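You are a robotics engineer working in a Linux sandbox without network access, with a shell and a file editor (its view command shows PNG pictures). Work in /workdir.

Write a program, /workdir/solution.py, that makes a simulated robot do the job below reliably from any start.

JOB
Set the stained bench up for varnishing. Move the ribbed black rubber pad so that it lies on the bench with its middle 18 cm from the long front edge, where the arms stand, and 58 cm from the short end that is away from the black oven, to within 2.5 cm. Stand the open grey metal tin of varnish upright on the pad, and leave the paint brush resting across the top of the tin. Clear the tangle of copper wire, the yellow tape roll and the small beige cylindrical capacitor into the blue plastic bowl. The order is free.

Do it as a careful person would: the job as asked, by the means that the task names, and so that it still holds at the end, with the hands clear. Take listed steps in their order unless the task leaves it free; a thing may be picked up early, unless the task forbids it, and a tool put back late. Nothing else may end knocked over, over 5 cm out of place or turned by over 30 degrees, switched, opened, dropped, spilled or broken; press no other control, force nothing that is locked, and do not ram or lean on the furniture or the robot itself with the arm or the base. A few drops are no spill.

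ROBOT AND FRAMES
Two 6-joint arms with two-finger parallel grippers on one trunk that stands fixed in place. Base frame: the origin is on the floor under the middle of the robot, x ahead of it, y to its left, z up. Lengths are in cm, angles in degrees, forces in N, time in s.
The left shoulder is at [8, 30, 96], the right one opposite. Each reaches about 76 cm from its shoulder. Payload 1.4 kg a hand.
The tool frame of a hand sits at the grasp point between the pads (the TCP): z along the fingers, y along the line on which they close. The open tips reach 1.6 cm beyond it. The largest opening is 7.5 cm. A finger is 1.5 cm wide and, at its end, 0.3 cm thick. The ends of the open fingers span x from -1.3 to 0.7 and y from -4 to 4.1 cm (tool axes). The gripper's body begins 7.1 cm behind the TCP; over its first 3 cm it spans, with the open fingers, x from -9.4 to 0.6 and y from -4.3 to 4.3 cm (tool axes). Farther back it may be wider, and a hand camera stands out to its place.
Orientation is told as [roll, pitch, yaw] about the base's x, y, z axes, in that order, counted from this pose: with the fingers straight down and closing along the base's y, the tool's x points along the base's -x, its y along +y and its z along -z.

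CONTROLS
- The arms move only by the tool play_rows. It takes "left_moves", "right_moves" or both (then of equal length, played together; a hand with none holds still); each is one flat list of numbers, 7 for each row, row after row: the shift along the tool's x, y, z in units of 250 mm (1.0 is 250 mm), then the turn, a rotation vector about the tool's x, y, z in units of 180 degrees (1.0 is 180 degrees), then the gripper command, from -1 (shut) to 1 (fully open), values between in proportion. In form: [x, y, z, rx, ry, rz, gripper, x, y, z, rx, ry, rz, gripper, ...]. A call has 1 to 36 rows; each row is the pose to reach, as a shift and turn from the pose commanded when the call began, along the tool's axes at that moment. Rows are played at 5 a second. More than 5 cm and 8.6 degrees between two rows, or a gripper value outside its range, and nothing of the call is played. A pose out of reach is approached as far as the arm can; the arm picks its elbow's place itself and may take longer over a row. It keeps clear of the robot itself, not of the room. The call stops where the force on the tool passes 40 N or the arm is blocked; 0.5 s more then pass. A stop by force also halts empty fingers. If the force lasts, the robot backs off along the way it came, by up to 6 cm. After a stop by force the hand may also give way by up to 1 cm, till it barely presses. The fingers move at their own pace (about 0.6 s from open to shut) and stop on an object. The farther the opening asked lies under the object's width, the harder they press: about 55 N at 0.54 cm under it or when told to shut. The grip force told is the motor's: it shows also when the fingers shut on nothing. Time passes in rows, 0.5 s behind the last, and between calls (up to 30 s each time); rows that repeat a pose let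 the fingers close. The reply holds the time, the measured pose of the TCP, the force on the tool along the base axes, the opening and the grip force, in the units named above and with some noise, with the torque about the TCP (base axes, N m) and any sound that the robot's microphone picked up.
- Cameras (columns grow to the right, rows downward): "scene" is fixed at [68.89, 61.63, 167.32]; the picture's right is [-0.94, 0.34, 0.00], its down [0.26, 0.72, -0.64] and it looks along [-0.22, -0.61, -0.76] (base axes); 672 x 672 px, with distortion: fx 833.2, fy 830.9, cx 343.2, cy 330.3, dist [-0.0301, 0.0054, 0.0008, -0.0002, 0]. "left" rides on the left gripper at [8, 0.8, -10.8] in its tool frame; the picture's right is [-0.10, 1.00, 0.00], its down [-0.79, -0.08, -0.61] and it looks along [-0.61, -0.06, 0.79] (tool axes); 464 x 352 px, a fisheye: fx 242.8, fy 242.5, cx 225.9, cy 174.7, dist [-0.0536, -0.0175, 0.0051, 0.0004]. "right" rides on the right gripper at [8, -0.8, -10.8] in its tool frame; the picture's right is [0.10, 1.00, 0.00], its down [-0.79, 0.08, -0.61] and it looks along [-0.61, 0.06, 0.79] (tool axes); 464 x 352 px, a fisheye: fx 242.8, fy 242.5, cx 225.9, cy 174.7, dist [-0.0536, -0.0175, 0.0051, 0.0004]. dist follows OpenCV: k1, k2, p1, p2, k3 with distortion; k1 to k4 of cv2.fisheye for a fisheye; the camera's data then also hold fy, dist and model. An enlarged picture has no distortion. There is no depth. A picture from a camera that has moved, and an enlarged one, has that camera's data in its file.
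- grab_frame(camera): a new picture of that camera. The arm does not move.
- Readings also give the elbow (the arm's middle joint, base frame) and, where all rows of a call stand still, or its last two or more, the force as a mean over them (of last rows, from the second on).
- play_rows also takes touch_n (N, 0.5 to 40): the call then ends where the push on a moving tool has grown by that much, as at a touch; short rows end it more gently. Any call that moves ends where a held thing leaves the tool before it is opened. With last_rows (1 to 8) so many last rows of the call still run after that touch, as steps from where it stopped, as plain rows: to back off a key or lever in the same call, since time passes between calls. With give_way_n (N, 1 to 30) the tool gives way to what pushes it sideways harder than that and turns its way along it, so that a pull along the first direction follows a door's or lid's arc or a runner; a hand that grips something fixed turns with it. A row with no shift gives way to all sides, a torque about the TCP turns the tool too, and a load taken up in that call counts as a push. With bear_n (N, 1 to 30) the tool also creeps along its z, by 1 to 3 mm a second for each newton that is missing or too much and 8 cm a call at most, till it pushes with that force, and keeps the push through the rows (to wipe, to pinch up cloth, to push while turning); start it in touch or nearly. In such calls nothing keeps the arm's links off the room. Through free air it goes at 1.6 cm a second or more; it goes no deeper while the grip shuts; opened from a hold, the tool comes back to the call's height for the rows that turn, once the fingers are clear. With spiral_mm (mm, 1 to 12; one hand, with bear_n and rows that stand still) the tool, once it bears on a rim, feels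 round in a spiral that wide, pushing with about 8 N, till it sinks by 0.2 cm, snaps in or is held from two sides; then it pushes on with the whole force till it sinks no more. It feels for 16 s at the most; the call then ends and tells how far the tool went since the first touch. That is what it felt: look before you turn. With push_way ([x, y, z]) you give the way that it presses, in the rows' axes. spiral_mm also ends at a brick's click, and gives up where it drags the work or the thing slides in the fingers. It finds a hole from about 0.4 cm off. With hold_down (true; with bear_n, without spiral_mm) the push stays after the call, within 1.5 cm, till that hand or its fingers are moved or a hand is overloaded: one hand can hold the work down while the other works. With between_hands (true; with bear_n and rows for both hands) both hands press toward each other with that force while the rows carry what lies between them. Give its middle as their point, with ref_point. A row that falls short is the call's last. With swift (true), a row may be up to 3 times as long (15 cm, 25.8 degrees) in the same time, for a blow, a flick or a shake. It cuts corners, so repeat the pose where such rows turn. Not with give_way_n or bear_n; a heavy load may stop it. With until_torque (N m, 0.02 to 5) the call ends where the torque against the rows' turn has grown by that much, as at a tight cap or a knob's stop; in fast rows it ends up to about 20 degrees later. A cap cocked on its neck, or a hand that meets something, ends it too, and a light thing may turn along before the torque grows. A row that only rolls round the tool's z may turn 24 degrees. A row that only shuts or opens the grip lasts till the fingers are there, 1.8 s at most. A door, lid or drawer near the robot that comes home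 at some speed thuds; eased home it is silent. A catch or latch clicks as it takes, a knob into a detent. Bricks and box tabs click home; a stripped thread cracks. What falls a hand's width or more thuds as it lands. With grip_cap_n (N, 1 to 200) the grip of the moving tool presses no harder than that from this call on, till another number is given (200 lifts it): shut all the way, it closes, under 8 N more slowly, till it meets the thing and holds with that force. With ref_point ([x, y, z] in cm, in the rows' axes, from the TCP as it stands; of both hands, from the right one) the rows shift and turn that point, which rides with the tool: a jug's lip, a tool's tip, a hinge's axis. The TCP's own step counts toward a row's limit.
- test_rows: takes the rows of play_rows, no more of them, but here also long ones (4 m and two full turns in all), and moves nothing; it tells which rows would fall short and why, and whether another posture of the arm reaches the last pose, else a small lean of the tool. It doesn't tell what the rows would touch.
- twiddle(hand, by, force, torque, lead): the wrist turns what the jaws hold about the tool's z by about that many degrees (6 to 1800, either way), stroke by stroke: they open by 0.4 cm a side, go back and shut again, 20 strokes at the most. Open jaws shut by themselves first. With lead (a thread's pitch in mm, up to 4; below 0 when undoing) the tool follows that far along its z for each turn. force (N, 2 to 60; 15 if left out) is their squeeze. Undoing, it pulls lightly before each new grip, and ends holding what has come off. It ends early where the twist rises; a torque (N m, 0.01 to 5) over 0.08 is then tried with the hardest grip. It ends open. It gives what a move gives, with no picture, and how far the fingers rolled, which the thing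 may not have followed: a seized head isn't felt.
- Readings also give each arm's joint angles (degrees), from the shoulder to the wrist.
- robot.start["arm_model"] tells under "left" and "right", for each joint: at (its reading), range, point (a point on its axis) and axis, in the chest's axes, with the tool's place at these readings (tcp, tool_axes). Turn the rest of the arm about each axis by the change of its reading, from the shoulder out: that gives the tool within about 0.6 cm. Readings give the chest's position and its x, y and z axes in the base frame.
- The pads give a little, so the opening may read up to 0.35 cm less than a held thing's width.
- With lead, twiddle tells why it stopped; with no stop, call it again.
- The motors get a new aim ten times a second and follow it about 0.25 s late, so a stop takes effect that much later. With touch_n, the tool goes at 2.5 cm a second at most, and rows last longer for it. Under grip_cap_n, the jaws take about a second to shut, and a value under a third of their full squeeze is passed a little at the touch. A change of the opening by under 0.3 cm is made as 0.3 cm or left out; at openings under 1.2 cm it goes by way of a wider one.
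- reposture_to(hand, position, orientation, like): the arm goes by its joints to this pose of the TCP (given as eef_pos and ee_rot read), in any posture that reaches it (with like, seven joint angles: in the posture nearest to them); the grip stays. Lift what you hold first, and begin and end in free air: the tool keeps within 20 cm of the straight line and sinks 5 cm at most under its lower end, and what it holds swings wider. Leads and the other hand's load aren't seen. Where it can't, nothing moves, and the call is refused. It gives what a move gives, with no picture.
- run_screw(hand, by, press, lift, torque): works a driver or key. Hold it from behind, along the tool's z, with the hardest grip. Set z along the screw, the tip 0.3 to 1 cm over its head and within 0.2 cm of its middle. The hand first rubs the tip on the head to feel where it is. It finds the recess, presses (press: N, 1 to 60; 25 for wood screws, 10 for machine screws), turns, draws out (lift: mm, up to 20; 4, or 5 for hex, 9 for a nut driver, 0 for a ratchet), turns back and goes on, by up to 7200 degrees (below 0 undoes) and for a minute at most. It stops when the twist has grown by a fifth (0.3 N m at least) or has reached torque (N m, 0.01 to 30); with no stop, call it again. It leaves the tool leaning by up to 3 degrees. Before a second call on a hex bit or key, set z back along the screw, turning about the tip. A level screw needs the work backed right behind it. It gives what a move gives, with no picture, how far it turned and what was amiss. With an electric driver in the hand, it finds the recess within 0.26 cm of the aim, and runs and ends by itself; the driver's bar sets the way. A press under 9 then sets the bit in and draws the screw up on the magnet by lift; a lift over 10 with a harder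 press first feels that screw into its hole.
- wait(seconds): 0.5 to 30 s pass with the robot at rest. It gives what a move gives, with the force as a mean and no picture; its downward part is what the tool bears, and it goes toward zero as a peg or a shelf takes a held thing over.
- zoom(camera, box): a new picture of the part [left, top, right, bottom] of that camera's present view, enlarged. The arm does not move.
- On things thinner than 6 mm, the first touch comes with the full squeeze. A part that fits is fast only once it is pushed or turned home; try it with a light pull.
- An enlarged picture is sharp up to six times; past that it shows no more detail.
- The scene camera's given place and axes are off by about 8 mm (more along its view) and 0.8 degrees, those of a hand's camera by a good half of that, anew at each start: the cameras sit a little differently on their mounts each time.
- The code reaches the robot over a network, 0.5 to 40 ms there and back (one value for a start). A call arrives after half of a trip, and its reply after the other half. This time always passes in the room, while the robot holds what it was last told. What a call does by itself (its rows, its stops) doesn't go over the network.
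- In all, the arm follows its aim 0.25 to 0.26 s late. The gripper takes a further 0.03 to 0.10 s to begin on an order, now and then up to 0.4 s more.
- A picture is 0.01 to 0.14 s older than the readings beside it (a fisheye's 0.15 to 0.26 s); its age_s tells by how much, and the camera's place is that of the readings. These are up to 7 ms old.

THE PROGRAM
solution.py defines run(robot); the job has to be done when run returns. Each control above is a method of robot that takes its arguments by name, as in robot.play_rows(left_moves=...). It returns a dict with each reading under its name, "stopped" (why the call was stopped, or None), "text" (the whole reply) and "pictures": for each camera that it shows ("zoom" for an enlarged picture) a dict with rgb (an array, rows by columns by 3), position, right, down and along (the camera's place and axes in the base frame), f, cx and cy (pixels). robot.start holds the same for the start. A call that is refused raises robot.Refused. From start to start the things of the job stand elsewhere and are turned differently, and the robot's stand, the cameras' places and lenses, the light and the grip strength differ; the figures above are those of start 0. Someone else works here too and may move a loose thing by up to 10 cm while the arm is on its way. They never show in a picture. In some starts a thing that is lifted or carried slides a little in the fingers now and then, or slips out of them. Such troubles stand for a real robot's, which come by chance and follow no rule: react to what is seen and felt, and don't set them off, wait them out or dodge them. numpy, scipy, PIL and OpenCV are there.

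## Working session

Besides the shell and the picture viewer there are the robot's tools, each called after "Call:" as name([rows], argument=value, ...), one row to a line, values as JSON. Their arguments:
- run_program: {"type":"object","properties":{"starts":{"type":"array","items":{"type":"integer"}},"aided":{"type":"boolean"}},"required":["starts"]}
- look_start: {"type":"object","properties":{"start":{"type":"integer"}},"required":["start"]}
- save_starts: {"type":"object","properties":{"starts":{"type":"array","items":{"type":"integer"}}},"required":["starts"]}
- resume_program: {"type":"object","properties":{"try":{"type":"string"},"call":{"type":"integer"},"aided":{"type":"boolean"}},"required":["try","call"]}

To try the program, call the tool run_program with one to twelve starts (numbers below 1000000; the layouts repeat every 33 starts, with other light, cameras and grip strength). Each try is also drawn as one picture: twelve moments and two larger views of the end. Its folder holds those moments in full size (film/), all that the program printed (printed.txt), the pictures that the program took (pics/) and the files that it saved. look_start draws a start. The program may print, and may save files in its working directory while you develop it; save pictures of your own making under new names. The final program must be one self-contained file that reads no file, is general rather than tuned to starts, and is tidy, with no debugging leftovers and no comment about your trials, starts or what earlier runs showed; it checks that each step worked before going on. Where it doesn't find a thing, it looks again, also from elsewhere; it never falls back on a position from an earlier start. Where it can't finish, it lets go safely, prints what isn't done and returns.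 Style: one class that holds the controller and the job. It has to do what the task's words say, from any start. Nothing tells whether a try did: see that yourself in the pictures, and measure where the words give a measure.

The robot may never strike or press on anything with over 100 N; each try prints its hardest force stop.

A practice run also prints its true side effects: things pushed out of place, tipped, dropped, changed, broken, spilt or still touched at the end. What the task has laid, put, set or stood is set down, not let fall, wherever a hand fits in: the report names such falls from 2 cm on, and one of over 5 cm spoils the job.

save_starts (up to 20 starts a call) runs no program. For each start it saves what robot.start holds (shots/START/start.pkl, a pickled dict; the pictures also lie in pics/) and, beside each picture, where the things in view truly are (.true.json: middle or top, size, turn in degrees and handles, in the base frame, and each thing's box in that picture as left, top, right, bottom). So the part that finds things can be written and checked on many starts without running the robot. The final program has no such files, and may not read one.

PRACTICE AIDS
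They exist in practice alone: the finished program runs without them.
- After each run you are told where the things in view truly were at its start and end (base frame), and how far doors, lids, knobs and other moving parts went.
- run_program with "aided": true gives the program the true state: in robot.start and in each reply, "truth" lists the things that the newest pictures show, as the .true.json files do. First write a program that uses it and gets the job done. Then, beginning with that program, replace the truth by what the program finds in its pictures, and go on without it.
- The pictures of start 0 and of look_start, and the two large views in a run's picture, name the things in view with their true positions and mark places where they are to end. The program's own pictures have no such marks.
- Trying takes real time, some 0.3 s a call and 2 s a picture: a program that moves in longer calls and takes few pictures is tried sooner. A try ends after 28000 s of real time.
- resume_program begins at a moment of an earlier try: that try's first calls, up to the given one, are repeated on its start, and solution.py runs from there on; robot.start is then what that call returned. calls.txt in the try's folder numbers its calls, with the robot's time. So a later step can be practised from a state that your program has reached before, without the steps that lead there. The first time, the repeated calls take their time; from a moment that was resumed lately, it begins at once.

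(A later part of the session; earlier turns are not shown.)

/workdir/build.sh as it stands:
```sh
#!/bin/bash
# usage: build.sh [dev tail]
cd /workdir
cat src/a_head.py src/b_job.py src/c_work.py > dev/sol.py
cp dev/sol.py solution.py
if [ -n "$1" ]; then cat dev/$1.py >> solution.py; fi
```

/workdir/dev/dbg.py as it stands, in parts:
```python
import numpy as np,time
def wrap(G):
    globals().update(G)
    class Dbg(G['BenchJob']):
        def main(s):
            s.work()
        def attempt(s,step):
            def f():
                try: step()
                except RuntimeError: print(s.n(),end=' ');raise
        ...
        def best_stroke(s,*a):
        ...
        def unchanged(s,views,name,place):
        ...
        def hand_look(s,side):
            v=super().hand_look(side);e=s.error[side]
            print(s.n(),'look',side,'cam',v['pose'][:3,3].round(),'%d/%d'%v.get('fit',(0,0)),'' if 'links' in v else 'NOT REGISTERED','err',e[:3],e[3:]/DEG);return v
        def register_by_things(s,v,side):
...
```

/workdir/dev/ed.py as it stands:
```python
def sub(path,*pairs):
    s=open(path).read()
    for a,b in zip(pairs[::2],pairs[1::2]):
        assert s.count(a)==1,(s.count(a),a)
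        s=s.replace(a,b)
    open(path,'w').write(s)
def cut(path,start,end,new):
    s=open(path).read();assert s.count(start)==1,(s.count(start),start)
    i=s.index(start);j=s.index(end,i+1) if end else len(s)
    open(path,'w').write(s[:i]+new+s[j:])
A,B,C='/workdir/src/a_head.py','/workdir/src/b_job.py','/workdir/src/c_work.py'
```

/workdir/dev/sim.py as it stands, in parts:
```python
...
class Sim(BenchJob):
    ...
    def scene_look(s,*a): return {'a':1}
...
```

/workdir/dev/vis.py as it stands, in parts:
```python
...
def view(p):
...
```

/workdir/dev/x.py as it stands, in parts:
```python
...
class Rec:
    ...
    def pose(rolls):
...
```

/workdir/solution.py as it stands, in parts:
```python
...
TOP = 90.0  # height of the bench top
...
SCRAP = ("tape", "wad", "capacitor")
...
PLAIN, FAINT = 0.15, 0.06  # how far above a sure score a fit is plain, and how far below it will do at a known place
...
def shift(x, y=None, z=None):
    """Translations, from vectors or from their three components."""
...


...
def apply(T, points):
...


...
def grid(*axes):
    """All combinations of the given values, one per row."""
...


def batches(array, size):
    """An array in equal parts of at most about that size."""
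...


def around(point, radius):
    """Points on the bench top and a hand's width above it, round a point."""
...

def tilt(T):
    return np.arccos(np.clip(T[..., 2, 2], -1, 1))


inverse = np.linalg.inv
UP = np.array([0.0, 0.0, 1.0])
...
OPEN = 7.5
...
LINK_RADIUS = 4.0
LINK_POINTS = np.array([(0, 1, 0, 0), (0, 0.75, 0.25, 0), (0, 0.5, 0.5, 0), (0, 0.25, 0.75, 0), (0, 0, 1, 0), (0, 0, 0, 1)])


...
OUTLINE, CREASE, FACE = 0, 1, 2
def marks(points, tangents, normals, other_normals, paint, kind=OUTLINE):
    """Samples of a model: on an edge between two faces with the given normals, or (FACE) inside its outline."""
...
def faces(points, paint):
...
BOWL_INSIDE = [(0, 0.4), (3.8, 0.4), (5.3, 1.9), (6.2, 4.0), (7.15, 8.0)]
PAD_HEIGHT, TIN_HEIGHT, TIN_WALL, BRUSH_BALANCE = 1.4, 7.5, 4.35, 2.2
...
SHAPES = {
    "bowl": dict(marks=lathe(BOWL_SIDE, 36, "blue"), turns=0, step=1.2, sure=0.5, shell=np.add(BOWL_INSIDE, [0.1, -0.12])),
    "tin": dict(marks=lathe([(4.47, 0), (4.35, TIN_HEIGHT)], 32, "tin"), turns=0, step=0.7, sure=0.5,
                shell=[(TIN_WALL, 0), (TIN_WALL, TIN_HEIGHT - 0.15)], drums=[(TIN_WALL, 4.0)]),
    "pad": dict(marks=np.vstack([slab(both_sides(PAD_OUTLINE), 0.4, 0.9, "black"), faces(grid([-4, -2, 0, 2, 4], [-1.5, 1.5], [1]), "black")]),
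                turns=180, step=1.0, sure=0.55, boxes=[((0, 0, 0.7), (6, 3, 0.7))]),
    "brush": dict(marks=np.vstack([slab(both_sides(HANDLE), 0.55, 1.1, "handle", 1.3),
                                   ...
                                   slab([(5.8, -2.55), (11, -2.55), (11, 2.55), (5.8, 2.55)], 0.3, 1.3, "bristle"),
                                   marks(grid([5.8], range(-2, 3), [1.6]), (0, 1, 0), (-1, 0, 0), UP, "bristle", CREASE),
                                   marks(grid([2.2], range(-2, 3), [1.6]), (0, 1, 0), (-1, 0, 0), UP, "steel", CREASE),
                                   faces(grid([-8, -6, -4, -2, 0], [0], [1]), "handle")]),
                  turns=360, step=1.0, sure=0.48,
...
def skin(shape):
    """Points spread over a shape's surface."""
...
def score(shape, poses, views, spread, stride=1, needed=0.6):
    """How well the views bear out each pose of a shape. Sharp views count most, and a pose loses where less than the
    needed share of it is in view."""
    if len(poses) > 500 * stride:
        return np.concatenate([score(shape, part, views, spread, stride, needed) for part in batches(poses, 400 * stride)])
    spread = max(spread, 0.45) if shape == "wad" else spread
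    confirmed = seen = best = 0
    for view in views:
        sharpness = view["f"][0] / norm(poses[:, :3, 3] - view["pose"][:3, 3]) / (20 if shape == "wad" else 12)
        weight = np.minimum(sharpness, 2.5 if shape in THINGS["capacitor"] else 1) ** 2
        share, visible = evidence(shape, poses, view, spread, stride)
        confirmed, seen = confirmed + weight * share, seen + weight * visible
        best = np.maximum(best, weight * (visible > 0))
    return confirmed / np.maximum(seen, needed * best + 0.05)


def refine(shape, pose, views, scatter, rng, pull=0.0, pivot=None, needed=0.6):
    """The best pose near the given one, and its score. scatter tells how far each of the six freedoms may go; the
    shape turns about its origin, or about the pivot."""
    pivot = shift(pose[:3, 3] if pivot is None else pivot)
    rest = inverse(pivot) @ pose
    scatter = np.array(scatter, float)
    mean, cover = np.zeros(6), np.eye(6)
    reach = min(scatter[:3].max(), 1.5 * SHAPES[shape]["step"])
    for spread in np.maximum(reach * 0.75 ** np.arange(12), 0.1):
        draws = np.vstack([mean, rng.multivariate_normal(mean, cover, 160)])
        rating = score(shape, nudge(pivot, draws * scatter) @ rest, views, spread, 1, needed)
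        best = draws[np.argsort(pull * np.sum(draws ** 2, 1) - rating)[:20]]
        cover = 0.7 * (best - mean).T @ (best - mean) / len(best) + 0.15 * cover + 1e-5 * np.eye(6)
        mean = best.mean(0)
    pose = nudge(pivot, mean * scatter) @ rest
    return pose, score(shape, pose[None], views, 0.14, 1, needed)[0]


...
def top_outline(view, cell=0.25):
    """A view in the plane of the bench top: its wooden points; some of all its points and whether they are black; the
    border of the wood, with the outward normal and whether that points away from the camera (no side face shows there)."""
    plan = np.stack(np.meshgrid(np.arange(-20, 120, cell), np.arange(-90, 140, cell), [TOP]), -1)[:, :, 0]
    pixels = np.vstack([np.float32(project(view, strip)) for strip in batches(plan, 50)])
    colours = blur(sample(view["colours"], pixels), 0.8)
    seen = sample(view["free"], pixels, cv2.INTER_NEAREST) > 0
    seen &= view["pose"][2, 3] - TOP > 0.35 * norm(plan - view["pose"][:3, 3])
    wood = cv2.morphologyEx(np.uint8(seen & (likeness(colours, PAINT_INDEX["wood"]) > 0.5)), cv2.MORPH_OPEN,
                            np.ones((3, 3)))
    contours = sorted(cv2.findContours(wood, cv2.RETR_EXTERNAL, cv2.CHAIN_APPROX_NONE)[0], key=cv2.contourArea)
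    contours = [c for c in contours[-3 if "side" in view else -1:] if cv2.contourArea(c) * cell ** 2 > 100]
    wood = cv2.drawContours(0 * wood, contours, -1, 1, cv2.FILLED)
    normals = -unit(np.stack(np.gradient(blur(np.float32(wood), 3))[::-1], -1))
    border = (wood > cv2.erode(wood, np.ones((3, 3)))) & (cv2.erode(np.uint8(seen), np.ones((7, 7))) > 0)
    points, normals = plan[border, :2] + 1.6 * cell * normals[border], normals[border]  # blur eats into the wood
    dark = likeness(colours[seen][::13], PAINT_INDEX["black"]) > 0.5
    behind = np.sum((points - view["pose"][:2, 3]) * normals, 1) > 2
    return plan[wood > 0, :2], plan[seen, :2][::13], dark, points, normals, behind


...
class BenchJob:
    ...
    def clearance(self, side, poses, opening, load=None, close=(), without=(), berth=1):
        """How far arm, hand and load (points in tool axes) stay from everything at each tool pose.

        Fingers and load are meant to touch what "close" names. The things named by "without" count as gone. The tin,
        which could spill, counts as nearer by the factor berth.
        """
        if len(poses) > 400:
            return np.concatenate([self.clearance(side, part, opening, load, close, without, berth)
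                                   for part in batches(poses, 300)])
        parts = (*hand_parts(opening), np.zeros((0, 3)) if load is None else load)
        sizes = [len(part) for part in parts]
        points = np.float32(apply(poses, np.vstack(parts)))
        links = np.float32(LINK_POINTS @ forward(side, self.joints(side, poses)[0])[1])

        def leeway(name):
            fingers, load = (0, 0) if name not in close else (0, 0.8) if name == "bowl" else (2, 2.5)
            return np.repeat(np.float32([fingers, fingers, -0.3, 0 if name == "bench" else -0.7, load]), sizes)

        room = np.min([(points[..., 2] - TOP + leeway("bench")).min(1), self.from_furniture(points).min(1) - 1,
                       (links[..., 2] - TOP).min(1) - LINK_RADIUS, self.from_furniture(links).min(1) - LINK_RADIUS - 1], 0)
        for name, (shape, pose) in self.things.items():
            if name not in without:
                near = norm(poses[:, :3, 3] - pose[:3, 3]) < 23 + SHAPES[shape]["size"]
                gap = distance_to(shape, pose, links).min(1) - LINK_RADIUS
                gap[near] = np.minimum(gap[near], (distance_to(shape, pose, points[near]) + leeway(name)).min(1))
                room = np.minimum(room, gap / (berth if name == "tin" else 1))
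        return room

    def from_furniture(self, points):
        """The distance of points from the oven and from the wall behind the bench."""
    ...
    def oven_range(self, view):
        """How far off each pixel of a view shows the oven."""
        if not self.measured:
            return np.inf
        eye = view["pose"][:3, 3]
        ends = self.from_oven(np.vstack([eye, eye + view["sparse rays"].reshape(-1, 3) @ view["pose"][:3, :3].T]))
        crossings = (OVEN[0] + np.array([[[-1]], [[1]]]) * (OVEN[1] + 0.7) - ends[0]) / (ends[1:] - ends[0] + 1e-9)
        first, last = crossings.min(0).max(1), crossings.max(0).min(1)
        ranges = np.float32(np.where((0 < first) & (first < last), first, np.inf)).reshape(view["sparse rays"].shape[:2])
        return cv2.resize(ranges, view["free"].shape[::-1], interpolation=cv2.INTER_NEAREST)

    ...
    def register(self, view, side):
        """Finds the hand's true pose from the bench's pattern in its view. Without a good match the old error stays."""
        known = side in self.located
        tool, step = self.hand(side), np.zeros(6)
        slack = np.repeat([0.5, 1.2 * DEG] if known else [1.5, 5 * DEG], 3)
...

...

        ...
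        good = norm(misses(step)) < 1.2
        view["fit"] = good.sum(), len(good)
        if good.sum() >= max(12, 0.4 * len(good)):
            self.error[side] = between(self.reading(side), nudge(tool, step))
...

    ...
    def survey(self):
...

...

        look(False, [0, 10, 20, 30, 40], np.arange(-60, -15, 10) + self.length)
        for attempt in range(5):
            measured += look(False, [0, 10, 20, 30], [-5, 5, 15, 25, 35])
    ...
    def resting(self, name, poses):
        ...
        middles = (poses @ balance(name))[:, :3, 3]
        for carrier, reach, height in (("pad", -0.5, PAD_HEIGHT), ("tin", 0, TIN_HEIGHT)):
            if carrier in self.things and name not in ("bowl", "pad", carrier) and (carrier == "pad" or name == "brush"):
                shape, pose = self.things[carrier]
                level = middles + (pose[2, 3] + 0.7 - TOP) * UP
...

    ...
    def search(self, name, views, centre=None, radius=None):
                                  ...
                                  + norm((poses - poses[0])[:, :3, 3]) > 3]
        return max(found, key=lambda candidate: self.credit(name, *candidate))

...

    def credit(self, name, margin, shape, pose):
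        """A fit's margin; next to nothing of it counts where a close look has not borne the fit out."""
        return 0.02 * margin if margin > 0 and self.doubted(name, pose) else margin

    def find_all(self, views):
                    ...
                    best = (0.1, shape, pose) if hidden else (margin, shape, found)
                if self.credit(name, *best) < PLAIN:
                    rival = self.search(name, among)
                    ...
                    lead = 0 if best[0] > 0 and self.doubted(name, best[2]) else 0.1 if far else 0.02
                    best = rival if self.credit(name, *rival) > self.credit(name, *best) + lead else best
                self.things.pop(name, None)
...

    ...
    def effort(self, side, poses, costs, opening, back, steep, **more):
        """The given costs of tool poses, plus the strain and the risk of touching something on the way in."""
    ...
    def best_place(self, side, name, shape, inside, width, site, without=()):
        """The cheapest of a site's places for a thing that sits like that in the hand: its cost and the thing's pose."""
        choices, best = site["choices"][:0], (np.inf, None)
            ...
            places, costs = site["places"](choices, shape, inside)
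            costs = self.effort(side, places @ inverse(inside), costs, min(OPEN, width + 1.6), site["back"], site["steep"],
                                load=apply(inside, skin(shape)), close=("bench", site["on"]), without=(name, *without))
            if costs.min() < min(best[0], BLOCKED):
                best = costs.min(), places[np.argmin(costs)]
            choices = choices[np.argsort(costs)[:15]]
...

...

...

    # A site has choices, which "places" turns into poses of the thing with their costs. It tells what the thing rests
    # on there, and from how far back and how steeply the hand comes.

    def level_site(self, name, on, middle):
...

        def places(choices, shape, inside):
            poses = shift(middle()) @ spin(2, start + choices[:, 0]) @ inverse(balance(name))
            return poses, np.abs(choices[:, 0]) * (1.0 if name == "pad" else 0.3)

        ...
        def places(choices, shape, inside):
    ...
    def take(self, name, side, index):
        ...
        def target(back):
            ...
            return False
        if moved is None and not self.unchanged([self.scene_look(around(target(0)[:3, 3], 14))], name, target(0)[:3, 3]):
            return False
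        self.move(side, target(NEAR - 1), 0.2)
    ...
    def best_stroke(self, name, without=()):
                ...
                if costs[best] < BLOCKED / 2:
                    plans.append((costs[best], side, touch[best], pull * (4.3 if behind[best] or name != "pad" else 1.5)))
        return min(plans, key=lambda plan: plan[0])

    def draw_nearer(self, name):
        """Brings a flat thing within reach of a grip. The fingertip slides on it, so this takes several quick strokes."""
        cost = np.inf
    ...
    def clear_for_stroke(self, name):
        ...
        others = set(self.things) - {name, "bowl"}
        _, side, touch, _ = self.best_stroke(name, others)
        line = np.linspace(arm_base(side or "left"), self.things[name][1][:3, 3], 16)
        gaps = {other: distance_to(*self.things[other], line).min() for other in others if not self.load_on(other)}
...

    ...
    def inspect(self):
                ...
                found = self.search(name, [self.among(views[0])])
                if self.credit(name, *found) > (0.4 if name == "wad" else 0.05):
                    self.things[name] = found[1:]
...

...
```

```bash
cd /workdir && python3 - <<'E'
import sys;sys.path.insert(0,'dev')
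from ed import *
sub(A,'''def tilt(T):
    return np.arccos(np.clip(T[..., 2, 2], -1, 1))


''','',
'''LINK_POINTS = np.array([(0, 1, 0, 0), (0, 0.75, 0.25, 0), (0, 0.5, 0.5, 0), (0, 0.25, 0.75, 0), (0, 0, 1, 0), (0, 0, 0, 1)])
''','''LINK_POINTS = np.array([(0, 1 - share, share, 0) for share in np.linspace(0, 1, 5)] + [(0, 0, 0, 1)])  # from the joints
''',
'''turns=0, step=1.2, sure=0.5, shell=np.add(BOWL_INSIDE, [0.1, -0.12])),''','''turns=0, step=1.2, sure=0.5,
                 shell=np.add(BOWL_INSIDE, [0.1, -0.12])),''',
'''0.4, 0.9, "black"), faces(grid([-4''','''0.4, 0.9, "black"),
                                 faces(grid([-4''',
'''                                   marks(grid([5.8], range(-2, 3), [1.6]), (0, 1, 0), (-1, 0, 0), UP, "bristle", CREASE),
                                   marks(grid([2.2], range(-2, 3), [1.6]), (0, 1, 0), (-1, 0, 0), UP, "steel", CREASE),
''','''                                   *(marks(grid([x], range(-2, 3), [1.6]), (0, 1, 0), (-1, 0, 0), UP, paint, CREASE)
                                     for x, paint in ((5.8, "bristle"), (2.2, "steel"))),
''',
'''spread, stride, needed) for part in batches(poses, 400 * stride)])''','''spread, stride, needed)
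                               for part in batches(poses, 400 * stride)])''',
'''    border of the wood, with the outward normal and whether that points away from the camera (no side face shows there)."""''',
'''    border of the wood, with the outward normal and whether that points away from the camera, so that no side face
    shows there."""''',
'''    mean, cover = np.zeros(6), np.eye(6)''','''    mean, covariance = np.zeros(6), np.eye(6)''',
'''rng.multivariate_normal(mean, cover, 160)''','''rng.multivariate_normal(mean, covariance, 160)''',
'''        cover = 0.7 * (best - mean).T @ (best - mean) / len(best) + 0.15 * cover + 1e-5 * np.eye(6)''',
'''        covariance = 0.7 * (best - mean).T @ (best - mean) / len(best) + 0.15 * covariance + 1e-5 * np.eye(6)''')
sub(B,'''                       (links[..., 2] - TOP).min(1) - LINK_RADIUS, self.from_furniture(links).min(1) - LINK_RADIUS - 1], 0)''',
'''                       np.minimum(links[..., 2] - TOP, self.from_furniture(links) - 1).min(1) - LINK_RADIUS], 0)''',
'''        ranges = np.float32(np.where((0 < first) & (first < last), first, np.inf)).reshape(view["sparse rays"].shape[:2])
        return cv2.resize(ranges, view''','''        ranges = np.where((0 < first) & (first < last), first, np.inf).reshape(view["sparse rays"].shape[:2])
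        return cv2.resize(np.float32(ranges), view''',
'''        for carrier, reach, height in (("pad", -0.5, PAD_HEIGHT), ("tin", 0, TIN_HEIGHT)):
            if carrier in self.things and name not in ("bowl", "pad", carrier) and (carrier == "pad" or name == "brush"):
''','''        for carrier, loads, reach, height in (("pad", (*SCRAP, "tin", "brush"), -0.5, PAD_HEIGHT),
                                              ("tin", ("brush",), 0, TIN_HEIGHT)):
            if carrier in self.things and name in loads:
''',
'''        view["fit"] = good.sum(), len(good)
''','',
'''        for attempt in range(5):''','''        for _ in range(5):''',
'''    def credit(self, name, margin, shape, pose):''','''    def credit(self, name, fit):''',
'''        return 0.02 * margin if margin > 0 and''','''        margin, _, pose = fit
        return 0.02 * margin if margin > 0 and''',
'''key=lambda candidate: self.credit(name, *candidate))''','''key=lambda fit: self.credit(name, fit))''',
'''if self.credit(name, *best) < PLAIN''','''if self.credit(name, best) < PLAIN''',
'''self.credit(name, *rival) > self.credit(name, *best)''','''self.credit(name, rival) > self.credit(name, best)''')
sub(C,'self.credit(name, *found)','self.credit(name, found)',
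'''        """The cheapest of a site's places for a thing that sits like that in the hand: its cost and the thing's pose."""''',
'''        """The cheapest of a site's places for a thing that sits like that in the hand: cost and the thing's pose."""''',
'''            costs = self.effort(side, places @ inverse(inside), costs, min(OPEN, width + 1.6), site["back"], site["steep"],
                                load=apply(inside, skin(shape)), close=("bench", site["on"]), without=(name, *without))
''','''            costs = self.effort(side, places @ inverse(inside), costs, min(OPEN, width + 1.6), site["back"],
                                site["steep"], load=apply(inside, skin(shape)), close=("bench", site["on"]),
                                without=(name, *without))
''',
'''        if moved is None and not self.unchanged([self.scene_look(around(target(0)[:3, 3], 14))], name, target(0)[:3, 3]):
''','''        spot = target(0)[:3, 3]
        if moved is None and not self.unchanged([self.scene_look(around(spot, 14))], name, spot):
''',
'''                    plans.append((costs[best], side, touch[best], pull * (4.3 if behind[best] or name != "pad" else 1.5)))
''','''                    gain = 4.3 if behind[best] or name != "pad" else 1.5
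                    plans.append((costs[best], side, touch[best], gain * pull))
''',
'''The fingertip slides on it, so this takes several quick strokes."""''','''The fingertip slides on it, so this takes several strokes."""''',
'''        _, side, touch, _ = self.best_stroke(name, others)
''','''        side = self.best_stroke(name, others)[1]
''',
'''    # A site has choices, which "places" turns into poses of the thing with their costs. It tells what the thing rests
    # on there, and from how far back and how steeply the hand comes.
''','''    # A site has choices, which places(choices, shape, pose in the hand) turns into poses of the thing with their costs.
    # It tells what the thing rests on there, and from how far back and how steeply the hand comes.
''',
'''        def places(choices, shape, inside):
            poses = shift(middle())''','''        def places(choices, *_):
            poses = shift(middle())''',
'''        def places(choices, shape, inside):
            index, turn''','''        def places(choices, *_):
            index, turn''')
sub('/workdir/dev/dbg.py',"'%d/%d'%v.get('fit',(0,0))","len(v.get('links',[[]])[0])","def wrap(G):","def tilt(T): return np.arccos(np.clip(T[2,2],-1,1))\ndef wrap(G):")
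E
./build.sh && awk 'length>120{print FILENAME": "FNR": "$0}' solution.py; FULL=1 OMP_NUM_THREADS=1 python3 dev/sim.py "[0,2]" | cut -c1-300; ./build.sh rec
```

```text
 0  30s wad>bow R 37° 9.1 h1.0 | cap>bow R 34° 2.0 h0.9 | tap>bow L 49° 18.1 h4.0 | pad x1>ben L 43° 2.2 | tin>pad L 42° 1.5 | bru x3>tin L 37° 3.7
 2  65s tap>bow R 16° 3.0 h0.6 | wad>bow R 31° 7.3 h3.0 | cap>bow R 34° 2.0 h1.0 | DRAW pad [-9.8 -0.1] | tin>ASIDE L 30° 1.9 | pad x5>ben L 46° 3.9 | tin>pad L 36° 0.9 | bru x3>tin L 40° 1.8
```

Call:
run_program(starts=[1023,1026,1030,1034,1037,1041,1046,1053])

```text
start 1023: the program ran to its end; ended at 427 s after 261 calls; force stops 0; side effects: none; picture: runs/038_start1023/film.png
truly, at the start (base frame, cm): copper wire wad middle [58.5, -9.6, 90.5], turned 38.0 degrees; canopy blue top [49.1, -25.1, 90.4], turned 18.0 degrees; yellow tape roll middle [60.9, -4.0, 90.9], turned -175.0 degrees; spent capacitor middle [39.6, 11.0, 92.7], turned 137.0 degrees; rubber pad middle [60.4, 2.6, 90.7], turned 180.0 degrees; varnishing bench top top [67.3, -15.0, 90.0], turned -90.0 degrees; varnish tin middle [63.2, 15.8, 93.7], turned 151.0 degrees; paint brush middle [46.8, 26.0, 90.8], turned 78.0 degrees; blue fan canopy middle [49.1, -25.1, 94.0], turned 18.0 degrees; cotton rag middle [51.7, 45.2, 90.1], its own corners [[63.0, 36.3, 90.1], [60.8, 55.9, 90.1], [41.1, 53.8, 90.1], [43.3, 34.2, 90.1]], 100% lying open; left varnishing bench drawer middle [54.6, 17.9, 77.8], slid to 0.0 (shut 0.0, open 41.5); right varnishing bench drawer middle [54.6, -47.9, 77.8], slid to 0.0 (shut 0.0, open 41.5); drying oven door middle [53.8, -57.1, 114.4], turned to -0.0 degrees (shut 0.0, open 88.0)
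truly, at the end (base frame, cm): spent capacitor middle [50.7, -28.1, 93.1], turned 156.0 degrees; rubber pad middle [53.0, 1.8, 90.7], turned 179.0 degrees; varnishing bench top top [67.3, -15.0, 90.0], turned -90.0 degrees; varnish tin middle [53.3, 1.8, 95.1], turned 154.0 degrees; paint brush middle [52.6, 2.2, 99.6], turned -25.0 degrees
truly, parts that move: left varnishing bench drawer slides from 0 (shut) to 415 (open) mm: 0 at the start, 0 to 0 on the way, 0 at the end; right varnishing bench drawer slides from 0 (shut) to 415 (open) mm: 0 at the start, 0 to 0 on the way, 0 at the end; drying oven door turns from 0 (shut) to 88 (open) degrees: -0 at the start, -0 to -0 on the way, -0 at the end
#238 Setback: the left arm stopped: row 1 (row 1: the arm can't take that pose from this posture; short by 0.0The bench is set up for varnishing.
cpu 79 calls 262

start 1026: the program ran to its end; ended at 465 s after 256 calls; force stops 0; side effects: none; picture: runs/038_start1026/film.png
truly, at the start (base frame, cm): copper wire wad middle [41.4, -16.3, 90.5], turned -146.0 degrees; canopy blue top [73.1, -26.5, 90.4], turned 140.0 degrees; yellow tape roll middle [45.8, -9.5, 90.9], turned -93.0 degrees; spent capacitor middle [47.9, -14.8, 92.7], turned 89.0 degrees; rubber pad middle [58.9, -9.6, 90.7], turned 180.0 degrees; varnishing bench top top [67.3, -25.0, 90.0], turned -90.0 degrees; varnish tin middle [69.3, 13.5, 93.7], turned 81.0 degrees; paint brush middle [49.2, 20.5, 90.8], turned -68.0 degrees; cotton rag middle [51.7, 35.2, 90.1], its own corners [[63.0, 26.3, 90.1], [60.8, 45.9, 90.1], [41.1, 43.8, 90.1], [43.3, 24.2, 90.1]], 100% lying open; left varnishing bench drawer middle [54.6, 7.9, 77.8], slid to 0.0 (shut 0.0,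 open 41.5); right varnishing bench drawer middle [54.6, -57.9, 77.8], slid to 0.0 (shut 0.0, open 41.5); blue fan canopy middle [73.1, -26.5, 94.0], turned 140.0 degrees
truly, at the end (base frame, cm): copper wire wad middle [75.5, -26.5, 90.9], turned 139.0 degrees; canopy blue top [72.8, -27.0, 90.4], turned 139.0 degrees; yellow tape roll middle [72.5, -24.1, 91.3], turned 21.0 degrees; spent capacitor middle [71.5, -27.6, 91.8], turned 97.0 degrees; rubber pad middle [53.2, -8.2, 90.7], turned 179.0 degrees; varnishing bench top top [67.3, -25.0, 90.0], turned -90.0 degrees; varnish tin middle [53.4, -8.3, 95.1], turned 65.0 degrees; paint brush middle [52.3, -7.2, 99.6], turned -42.0 degrees
truly, parts that move: left varnishing bench drawer slides from 0 (shut) to 415 (open) mm: 0 at the start, 0 to 0 on the way, 0 at the end; right varnishing bench drawer slides from 0 (shut) to 415 (open) mm: 0 at the start, 0 to 0 on the way, 0 at the end; drying oven door turns from 0 (shut) to 88 (open) degrees: -0 at the start, -0 to -0 on the way, -0 at the end
The bench is set up for varnishing.
cpu 106 calls 257

start 1030: the program ran to its end; ended at 471 s after 271 calls; force stops 0; side effects: none; picture: runs/038_start1030/film.png
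truly, at the start (base frame, cm): copper wire wad middle [41.5, -40.6, 90.5], turned 77.0 degrees; canopy blue top [58.9, -40.6, 90.4], turned 156.0 degrees; yellow tape roll middle [44.9, -15.9, 90.9], turned 90.0 degrees; spent capacitor middle [55.5, -14.9, 92.7], turned -138.0 degrees; rubber pad middle [79.0, -20.3, 90.7], turned 180.0 degrees; varnishing bench top top [67.3, -30.0, 90.0], turned -90.0 degrees; varnish tin middle [73.5, 3.4, 93.7], turned 104.0 degrees; paint brush middle [45.5, 13.7, 90.8], turned -152.0 degrees; cotton rag middle [51.7, 30.2, 90.1], its own corners [[63.0, 21.3, 90.1], [60.8, 40.9, 90.1], [41.1, 38.8, 90.1], [43.3, 19.2, 90.1]], 100% lying open; right varnishing bench drawer middle [54.6, -62.9, 77.8], slid to 0.0 (shut 0.0, open 41.5); blue fan canopy middle [58.9, -40.6, 94.0], turned 156.0 degrees; left varnishing bench drawer middle [54.6, 2.9, 77.8], slid to 0.0 (shut 0.0, open 41.5); drying oven door middle [53.8, -72.1, 114.4], turned to -0.0 degrees (shut 0.0, open 88.0)
truly, at the end (base frame, cm): yellow tape roll middle [61.0, -41.6, 92.4], turned 85.0 degrees; spent capacitor middle [59.4, -37.3, 93.1], turned -147.0 degrees; rubber pad middle [53.5, -13.4, 90.7], turned -180.0 degrees; varnishing bench top top [67.3, -30.0, 90.0], turned -90.0 degrees; varnish tin middle [53.9, -14.0, 95.1], turned 87.0 degrees; paint brush middle [55.7, -13.2, 99.6], turned -152.0 degrees
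truly, parts that move: right varnishing bench drawer slides from 0 (shut) to 415 (open) mm: 0 at the start, 0 to 0 on the way, 0 at the end; left varnishing bench drawer slides from 0 (shut) to 415 (open) mm: 0 at the start, 0 to 0 on the way, 0 at the end; drying oven door turns from 0 (shut) to 88 (open) degrees: -0 at the start, -0 to -0 on the way, -0 at the end
The bench is set up for varnishing.
cpu 81 calls 272

start 1034: the program ran to its end; ended at 680 s after 376 calls; force stops 0; side effects: none; picture: runs/038_start1034/film.png
truly, at the start (base frame, cm): copper wire wad middle [38.4, 0.2, 90.5], turned 97.0 degrees; canopy blue top [62.5, -4.9, 90.4], turned 71.0 degrees; yellow tape roll middle [53.4, 11.8, 90.9], turned 56.0 degrees; spent capacitor middle [42.8, 15.2, 92.7], turned 83.0 degrees; rubber pad middle [80.4, 8.1, 90.7], turned 180.0 degrees; varnish tin middle [64.7, 22.1, 93.7], turned -109.0 degrees; paint brush middle [53.6, 41.2, 90.8], turned 168.0 degrees; left varnishing bench drawer middle [54.6, 27.9, 77.8], slid to 0.0 (shut 0.0, open 41.5); right varnishing bench drawer middle [54.6, -37.9, 77.8], slid to 0.0 (shut 0.0, open 41.5); cotton rag middle [51.7, 55.2, 90.1], its own corners [[63.0, 46.3, 90.1], [60.8, 65.9, 90.1], [41.1, 63.8, 90.1], [43.3, 44.2, 90.1]], 100% lying open; drying oven door middle [53.8, -47.1, 114.4], turned to -0.0 degrees (shut 0.0, open 88.0); blue fan canopy middle [62.5, -4.9, 94.0], turned 71.0 degrees
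truly, at the end (base frame, cm): yellow tape roll middle [64.8, -6.4, 91.3], turned 74.0 degrees; rubber pad middle [52.7, 12.1, 90.7], turned -180.0 degrees; varnish tin middle [53.2, 12.0, 95.1], turned -106.0 degrees; paint brush middle [55.3, 11.2, 99.6], turned 167.0 degrees
truly, parts that move: left varnishing bench drawer slides from 0 (shut) to 415 (open) mm: 0 at the start, 0 to 0 on the way, 0 at the end; right varnishing bench drawer slides from 0 (shut) to 415 (open) mm: 0 at the start, 0 to 0 on the way, 0 at the end; drying oven door turns from 0 (shut) to 88 (open) degrees: -0 at the start, -0 to -0 on the way, -0 at the end; drying oven timer dial turns from 0 (shut) to 270 (open) degrees: 0 at the start, 0 to 0 on the way, 0 at the end
The bench is set up for varnishing.
cpu 155 calls 377

start 1037: the program ran to its end; ended at 490 s after 293 calls; force stops 0; side effects: none; picture: runs/038_start1037/film.png
truly, at the start (base frame, cm): copper wire wad middle [43.7, -2.5, 90.5], turned -108.0 degrees; canopy blue top [64.7, 4.2, 90.4], turned 179.0 degrees; yellow tape roll middle [42.4, 13.5, 90.9], turned -131.0 degrees; spent capacitor middle [48.7, 23.5, 92.7], turned -146.0 degrees; rubber pad middle [72.9, 18.7, 90.7], turned 180.0 degrees; varnishing bench top top [62.3, 0.0, 90.0], turned -90.0 degrees; varnish tin middle [59.0, 29.0, 93.7], turned -72.0 degrees; paint brush middle [59.7, 49.1, 90.8], turned -88.0 degrees; drying oven door middle [48.8, -42.1, 114.4], turned to -0.0 degrees (shut 0.0, open 88.0); left varnishing bench drawer middle [49.6, 32.9, 77.8], slid to 0.0 (shut 0.0, open 41.5); drying oven timer dial middle [47.3, -69.1, 106.6], turned to 0.0 degrees (shut 0.0, open 270.0); cotton rag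 middle [46.7, 60.2, 90.1], its own corners [[58.0, 51.3, 90.1], [55.8, 70.9, 90.1], [36.1, 68.8, 90.1], [38.3, 49.2, 90.1]], 100% lying open; right varnishing bench drawer middle [49.6, -32.9, 77.8], slid to 0.0 (shut 0.0, open 41.5); blue fan canopy middle [64.7, 4.2, 94.0], turned 179.0 degrees
truly, at the end (base frame, cm): copper wire wad middle [68.7, 4.8, 91.8], turned 179.0 degrees; canopy blue top [64.5, 4.5, 90.4], turned 180.0 degrees; yellow tape roll middle [65.9, 5.4, 92.2], turned -73.0 degrees; spent capacitor middle [64.1, 1.4, 93.1], turned -160.0 degrees; rubber pad middle [47.7, 16.6, 90.7], turned -180.0 degrees; varnishing bench top top [62.3, 0.0, 90.0], turned -90.0 degrees; varnish tin middle [47.3, 16.3, 95.1], turned -79.0 degrees; paint brush middle [48.9, 17.1, 99.6], turned -141.0 degrees
truly, parts that move: drying oven door turns from 0 (shut) to 88 (open) degrees: -0 at the start, -0 to -0 on the way, -0 at the end; left varnishing bench drawer slides from 0 (shut) to 415 (open) mm: 0 at the start, 0 to 0 on the way, 0 at the end; drying oven timer dial turns from 0 (shut) to 270 (open) degrees: 0 at the start, 0 to 0 on the way, 0 at the end; right varnishing bench drawer slides from 0 (shut) to 415 (open) mm: 0 at the start, 0 to 0 on the way, 0 at the end
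The bench is set up for varnishing.
cpu 105 calls 294

start 1041: the program ran to its end; ended at 446 s after 282 calls; force stops 0; side effects: none; picture: runs/038_start1041/film.png
truly, at the start (base frame, cm): copper wire wad middle [39.4, -51.8, 90.5], turned -110.0 degrees; canopy blue top [53.4, -50.2, 90.4], turned -107.0 degrees; yellow tape roll middle [47.5, -35.9, 90.9], turned 141.0 degrees; spent capacitor middle [51.0, -24.5, 92.7], turned 108.0 degrees; rubber pad middle [73.3, -40.4, 90.7], turned 180.0 degrees; varnishing bench top top [62.3, -50.0, 90.0], turned -90.0 degrees; varnish tin middle [67.5, -24.1, 93.7], turned 103.0 degrees; paint brush middle [59.1, -3.7, 90.8], turned 9.0 degrees; cotton rag middle [46.7, 10.2, 90.1], its own corners [[58.0, 1.3, 90.1], [55.8, 20.9, 90.1], [36.1, 18.8, 90.1], [38.3, -0.8, 90.1]], 100% lying open; blue fan canopy middle [53.4, -50.2, 94.0], turned -107.0 degrees
truly, at the end (base frame, cm): copper wire wad middle [56.4, -51.4, 90.9], turned 118.0 degrees; canopy blue top [53.5, -49.7, 90.4], turned -107.0 degrees; yellow tape roll middle [53.1, -49.4, 92.2], turned 64.0 degrees; spent capacitor middle [52.6, -53.0, 93.1], turned 134.0 degrees; rubber pad middle [47.7, -33.1, 90.7], turned 180.0 degrees; varnishing bench top top [62.3, -50.0, 90.0], turned -90.0 degrees; varnish tin middle [48.2, -33.2, 95.1], turned 96.0 degrees; paint brush middle [46.8, -33.6, 99.6], turned 9.0 degrees
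truly, parts that move: left varnishing bench drawer slides from 0 (shut) to 415 (open) mm: 0 at the start, 0 to 0 on the way, 0 at the end; drying oven door turns from 0 (shut) to 88 (open) degrees: -0 at the start, -0 to -0 on the way, -0 at the end
The bench is set up for varnishing.
cpu 73 calls 283

start 1046: the program ran to its end; ended at 389 s after 248 calls; force stops 0; side effects: none; picture: runs/038_start1046/film.png
truly, at the start (base frame, cm): copper wire wad middle [55.5, 21.4, 90.5], turned 64.0 degrees; canopy blue top [76.2, 32.7, 90.4], turned -97.0 degrees; yellow tape roll middle [52.7, 35.6, 90.9], turned 102.0 degrees; spent capacitor middle [34.7, 32.0, 92.7], turned -59.0 degrees; rubber pad middle [60.8, 56.7, 90.7], turned -135.0 degrees; varnishing bench top top [72.3, 37.0, 90.0], turned -45.0 degrees; varnish tin middle [51.2, 65.2, 93.7], turned -48.0 degrees; paint brush middle [24.2, 57.0, 90.8], turned -22.0 degrees; cotton rag middle [18.8, 68.5, 90.1], its own corners [[33.0, 70.2, 90.1], [17.6, 82.5, 90.1], [5.2, 67.1, 90.1], [20.6, 54.8, 90.1]], 100% lying open; left varnishing bench drawer middle [40.1, 51.3, 77.8], slid to 0.0 (shut 0.0, open 41.5)
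truly, at the end (base frame, cm): yellow tape roll middle [76.4, 35.4, 91.3], turned 144.0 degrees; spent capacitor middle [76.8, 32.0, 91.8], turned -90.0 degrees; rubber pad middle [50.4, 37.9, 90.7], turned -135.0 degrees; varnish tin middle [51.2, 37.9, 95.1], turned -53.0 degrees; paint brush middle [49.6, 38.3, 99.6], turned -12.0 degrees; cotton rag middle [18.8, 68.5, 90.1], its own corners [[33.0, 70.2, 90.1], [17.6, 82.5, 90.1], [5.2, 67.1, 90.1], [20.6, 54.8, 90.1]], 100% lying open
truly, parts that move: left varnishing bench drawer slides from 0 (shut) to 415 (open) mm: 0 at the start, 0 to 0 on the way, 0 at the end; right varnishing bench drawer slides from 0 (shut) to 415 (open) mm: 0 at the start, 0 to 0 on the way, 0 at the end; drying oven door turns from 0 (shut) to 88 (open) degrees: -0 at the start, -0 to -0 on the way, -0 at the end
#139 Setback: the left arm stopped: stopped in row 1 (left hand): the held thing left the tool; the commanded The bench is set up for varnishing.
cpu 84 calls 249

start 1053: the program ran to its end; ended at 743 s after 405 calls; force stops 0; side effects: none; picture: runs/038_start1053/film.png
truly, at the start (base frame, cm): copper wire wad middle [51.8, 4.7, 90.5], turned 110.0 degrees; canopy blue top [62.1, -11.2, 90.4], turned -171.0 degrees; yellow tape roll middle [37.8, 10.1, 90.9], turned 38.0 degrees; spent capacitor middle [38.0, 16.4, 92.7], turned 16.0 degrees; rubber pad middle [81.1, 10.3, 90.7], turned 180.0 degrees; varnishing bench top top [67.3, -5.0, 90.0], turned -90.0 degrees; varnish tin middle [57.3, 22.0, 93.7], turned -71.0 degrees; paint brush middle [57.1, 44.5, 90.9], turned -125.0 degrees; left varnishing bench drawer middle [54.6, 27.9, 77.8], slid to 0.0 (shut 0.0, open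 41.5); right varnishing bench drawer middle [54.6, -37.9, 77.8], slid to 0.0 (shut 0.0, open 41.5); cotton rag middle [51.7, 55.2, 90.1], its own corners [[63.0, 46.3, 90.1], [60.8, 65.9, 90.1], [41.1, 63.8, 90.1], [43.3, 44.2, 90.1]], 100% lying open; blue fan canopy middle [62.1, -11.2, 94.0], turned -171.0 degrees; drying oven door middle [53.8, -47.1, 114.4], turned to -0.0 degrees (shut 0.0, open 88.0)
truly, at the end (base frame, cm): copper wire wad middle [63.9, -10.3, 90.9], turned 125.0 degrees; canopy blue top [61.5, -11.1, 90.4], turned -171.0 degrees; yellow tape roll middle [65.0, -10.2, 92.2], turned 8.0 degrees; spent capacitor middle [61.2, -13.2, 91.8], turned 120.0 degrees; rubber pad middle [53.1, 11.5, 90.7], turned -179.0 degrees; varnishing bench top top [67.3, -5.0, 90.0], turned -90.0 degrees; varnish tin middle [53.1, 11.7, 95.1], turned -54.0 degrees; paint brush middle [55.3, 11.1, 99.6], turned 176.0 degrees
truly, parts that move: left varnishing bench drawer slides from 0 (shut) to 415 (open) mm: 0 at the start, 0 to 0 on the way, 0 at the end; right varnishing bench drawer slides from 0 (shut) to 415 (open) mm: 0 at the start, 0 to 0 on the way, 0 at the end; drying oven door turns from 0 (shut) to 88 (open) degrees: -0 at the start, -0 to -0 on the way, -0 at the end; drying oven timer dial turns from 0 (shut) to 270 (open) degrees: 0 at the start, 0 to 0 on the way, 0 at the end
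The bench is set up for varnishing.
cpu 152 calls 406
```

```bash
cd /workdir && ls runs/038_start1023 runs/038_start1023/pics | tail -22; cat > dev/bowls.py <<'E'
"""montage of the bowl as the last hand pictures of each try show it"""
import sys,glob,cv2,numpy as np
tiles=[]
for d in sorted(sum((glob.glob('/workdir/runs/%s*'%a) for a in sys.argv[2:]),[])):
    fs=sorted((f for f in glob.glob(d+'/pics/*.png') if 'left' in f or 'right' in f),key=lambda f:int(f.split('/')[-1].split('_')[0]))
    best=None
    for f in fs[-3:]:
        im=cv2.imread(f);b,g,r=cv2.split(im.astype(np.float32)+8)
        m=np.uint8((b/g>1.15)&(g/r>1.05)&(b/r>1.45));m=cv2.morphologyEx(m,cv2.MORPH_OPEN,np.ones((5,5)))
        n,lab,st,c=cv2.connectedComponentsWithStats(m)
        if n>1:
            k=1+st[1:,4].argmax()
            if st[k,4]>3000: best=(f,im,st[k])
    if best is None: print(d,'no bowl');continue
    f,im,(x,y,w,h,a)=best;s=max(w,h)//2+8;cx,cy=x+w//2,y+h//2
    t=cv2.resize(np.pad(im,((s,s),(s,s),(0,0)))[cy:cy+2*s,cx:cx+2*s],(240,240),interpolation=cv2.INTER_CUBIC)
    t=np.uint8(255*(t/255.)**0.75)
    cv2.putText(t,d.split('start')[1]+' '+f.split('/')[-1][:-4],(3,14),0,0.45,(255,255,255),1);tiles.append(t)
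while len(tiles)%4: tiles.append(np.zeros((240,240,3),np.uint8))
cv2.imwrite(sys.argv[1],np.vstack([np.hstack(tiles[i:i+4]) for i in range(0,len(tiles),4)]))
E
python3 dev/bowls.py /tmp/bowls038.png 038; grep -h "in bowl" runs/038*/out.txt; grep -B12 -A6 "Setback" runs/038_start1023/out.txt | cut -c1-250
```

```text
277_zoom.json
277_zoom.png
278_zoom.json
278_zoom.png
279_zoom.json
279_zoom.png
280_zoom.json
280_zoom.png
281_zoom.json
281_zoom.png
282_zoom.json
282_zoom.png
283_zoom.json
283_zoom.png
284_zoom.json
284_zoom.png
285_zoom.json
285_zoom.png
286_scene.json
286_scene.png
290_right.json
290_right.png
#257 in bowl {'tape', 'capacitor', 'wad'}
#252 in bowl {'tape', 'wad', 'capacitor'}
#267 in bowl {'capacitor', 'tape', 'wad'}
#372 in bowl {'wad', 'tape', 'capacitor'}
#289 in bowl {'wad', 'capacitor', 'tape'}
#278 in bowl {'wad', 'capacitor', 'tape'}
#157 in bowl {'wad', 'capacitor', 'tape'}
#401 in bowl {'capacitor', 'wad', 'tape'}
#212 track brush 0.06 0.15 terr 
     settle [-0.08  0.35 -0.34] -> [ 0.01 -0.04 -0.07] 0.2 deg 3 trim [0.07 0.24 0.38] F [-1.5, 0.6, -1.3] w 7.49
     settle [-0.19  0.02 -0.8 ] -> [-0.07 -0.   -0.08] 0.4 deg 1 trim [-0.1   0.26 -0.35] F [-0.5, 0.0, 2.1] w 7.49
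     settle [ 0.28 -0.18  1.04] -> [ 0.08 -0.08  0.48] 0.7 deg 1 trim [0.15 0.1  0.59] F [0.7, 0.6, -3.1] w 5.05
#223 look left cam [41. 16. 97.] 85  err [-0.33  0.05 -0.19] [0.18 3.16 0.44]
#223 fit_held 0 [0. 0. 0.] [0. 0. 0.]
#223 place 1.8 [ 52.44   2.28 100.01] lean 40 tilt 0 low 99.2 room 0.6
#229 look left cam [ 42.  10. 107.] 13  err [-0.39  0.9  -0.31] [1.59 2.76 0.66]
#230 fit_held 0 [0. 0. 0.] [0. 0. 0.]
#230 track tin 0.07 0.22 terr 
     settle [ 0.07 -0.23  0.07] -> [-0.06  0.06 -0.03] 0.3 deg 2 trim [ 0.12 -0.36  0.26] F [-7.0, 3.7, -4.9] w 5.05
     settle [-0.42  0.29 -0.79] -> [-0.17  0.18 -0.57] 1.1 deg 3 trim [-0.73  0.36 -1.7 ] F [-8.2, 5.1, -1.8] w 5.05
#238 Setback: the left arm stopped: row 1 (row 1: the arm can't take that pose from this posture; short by 0.0 cm and 5.0 degrees)
     by things [-0.45  0.21 -0.33]
#242 look left cam [ 39.  10. 107.] 0 NOT REGISTERED err [-0.84  1.11 -0.64] [1.59 2.76 0.66]
#242 track brush 0.48 0.27 terr 
#242 INSPECT
#257 look right cam [ 48. -24. 119.] 14  err [ 0.26 -0.27 -0.12] [-0.68  2.16 -0.65]
#257 in bowl {'tape', 'capacitor', 'wad'}
```

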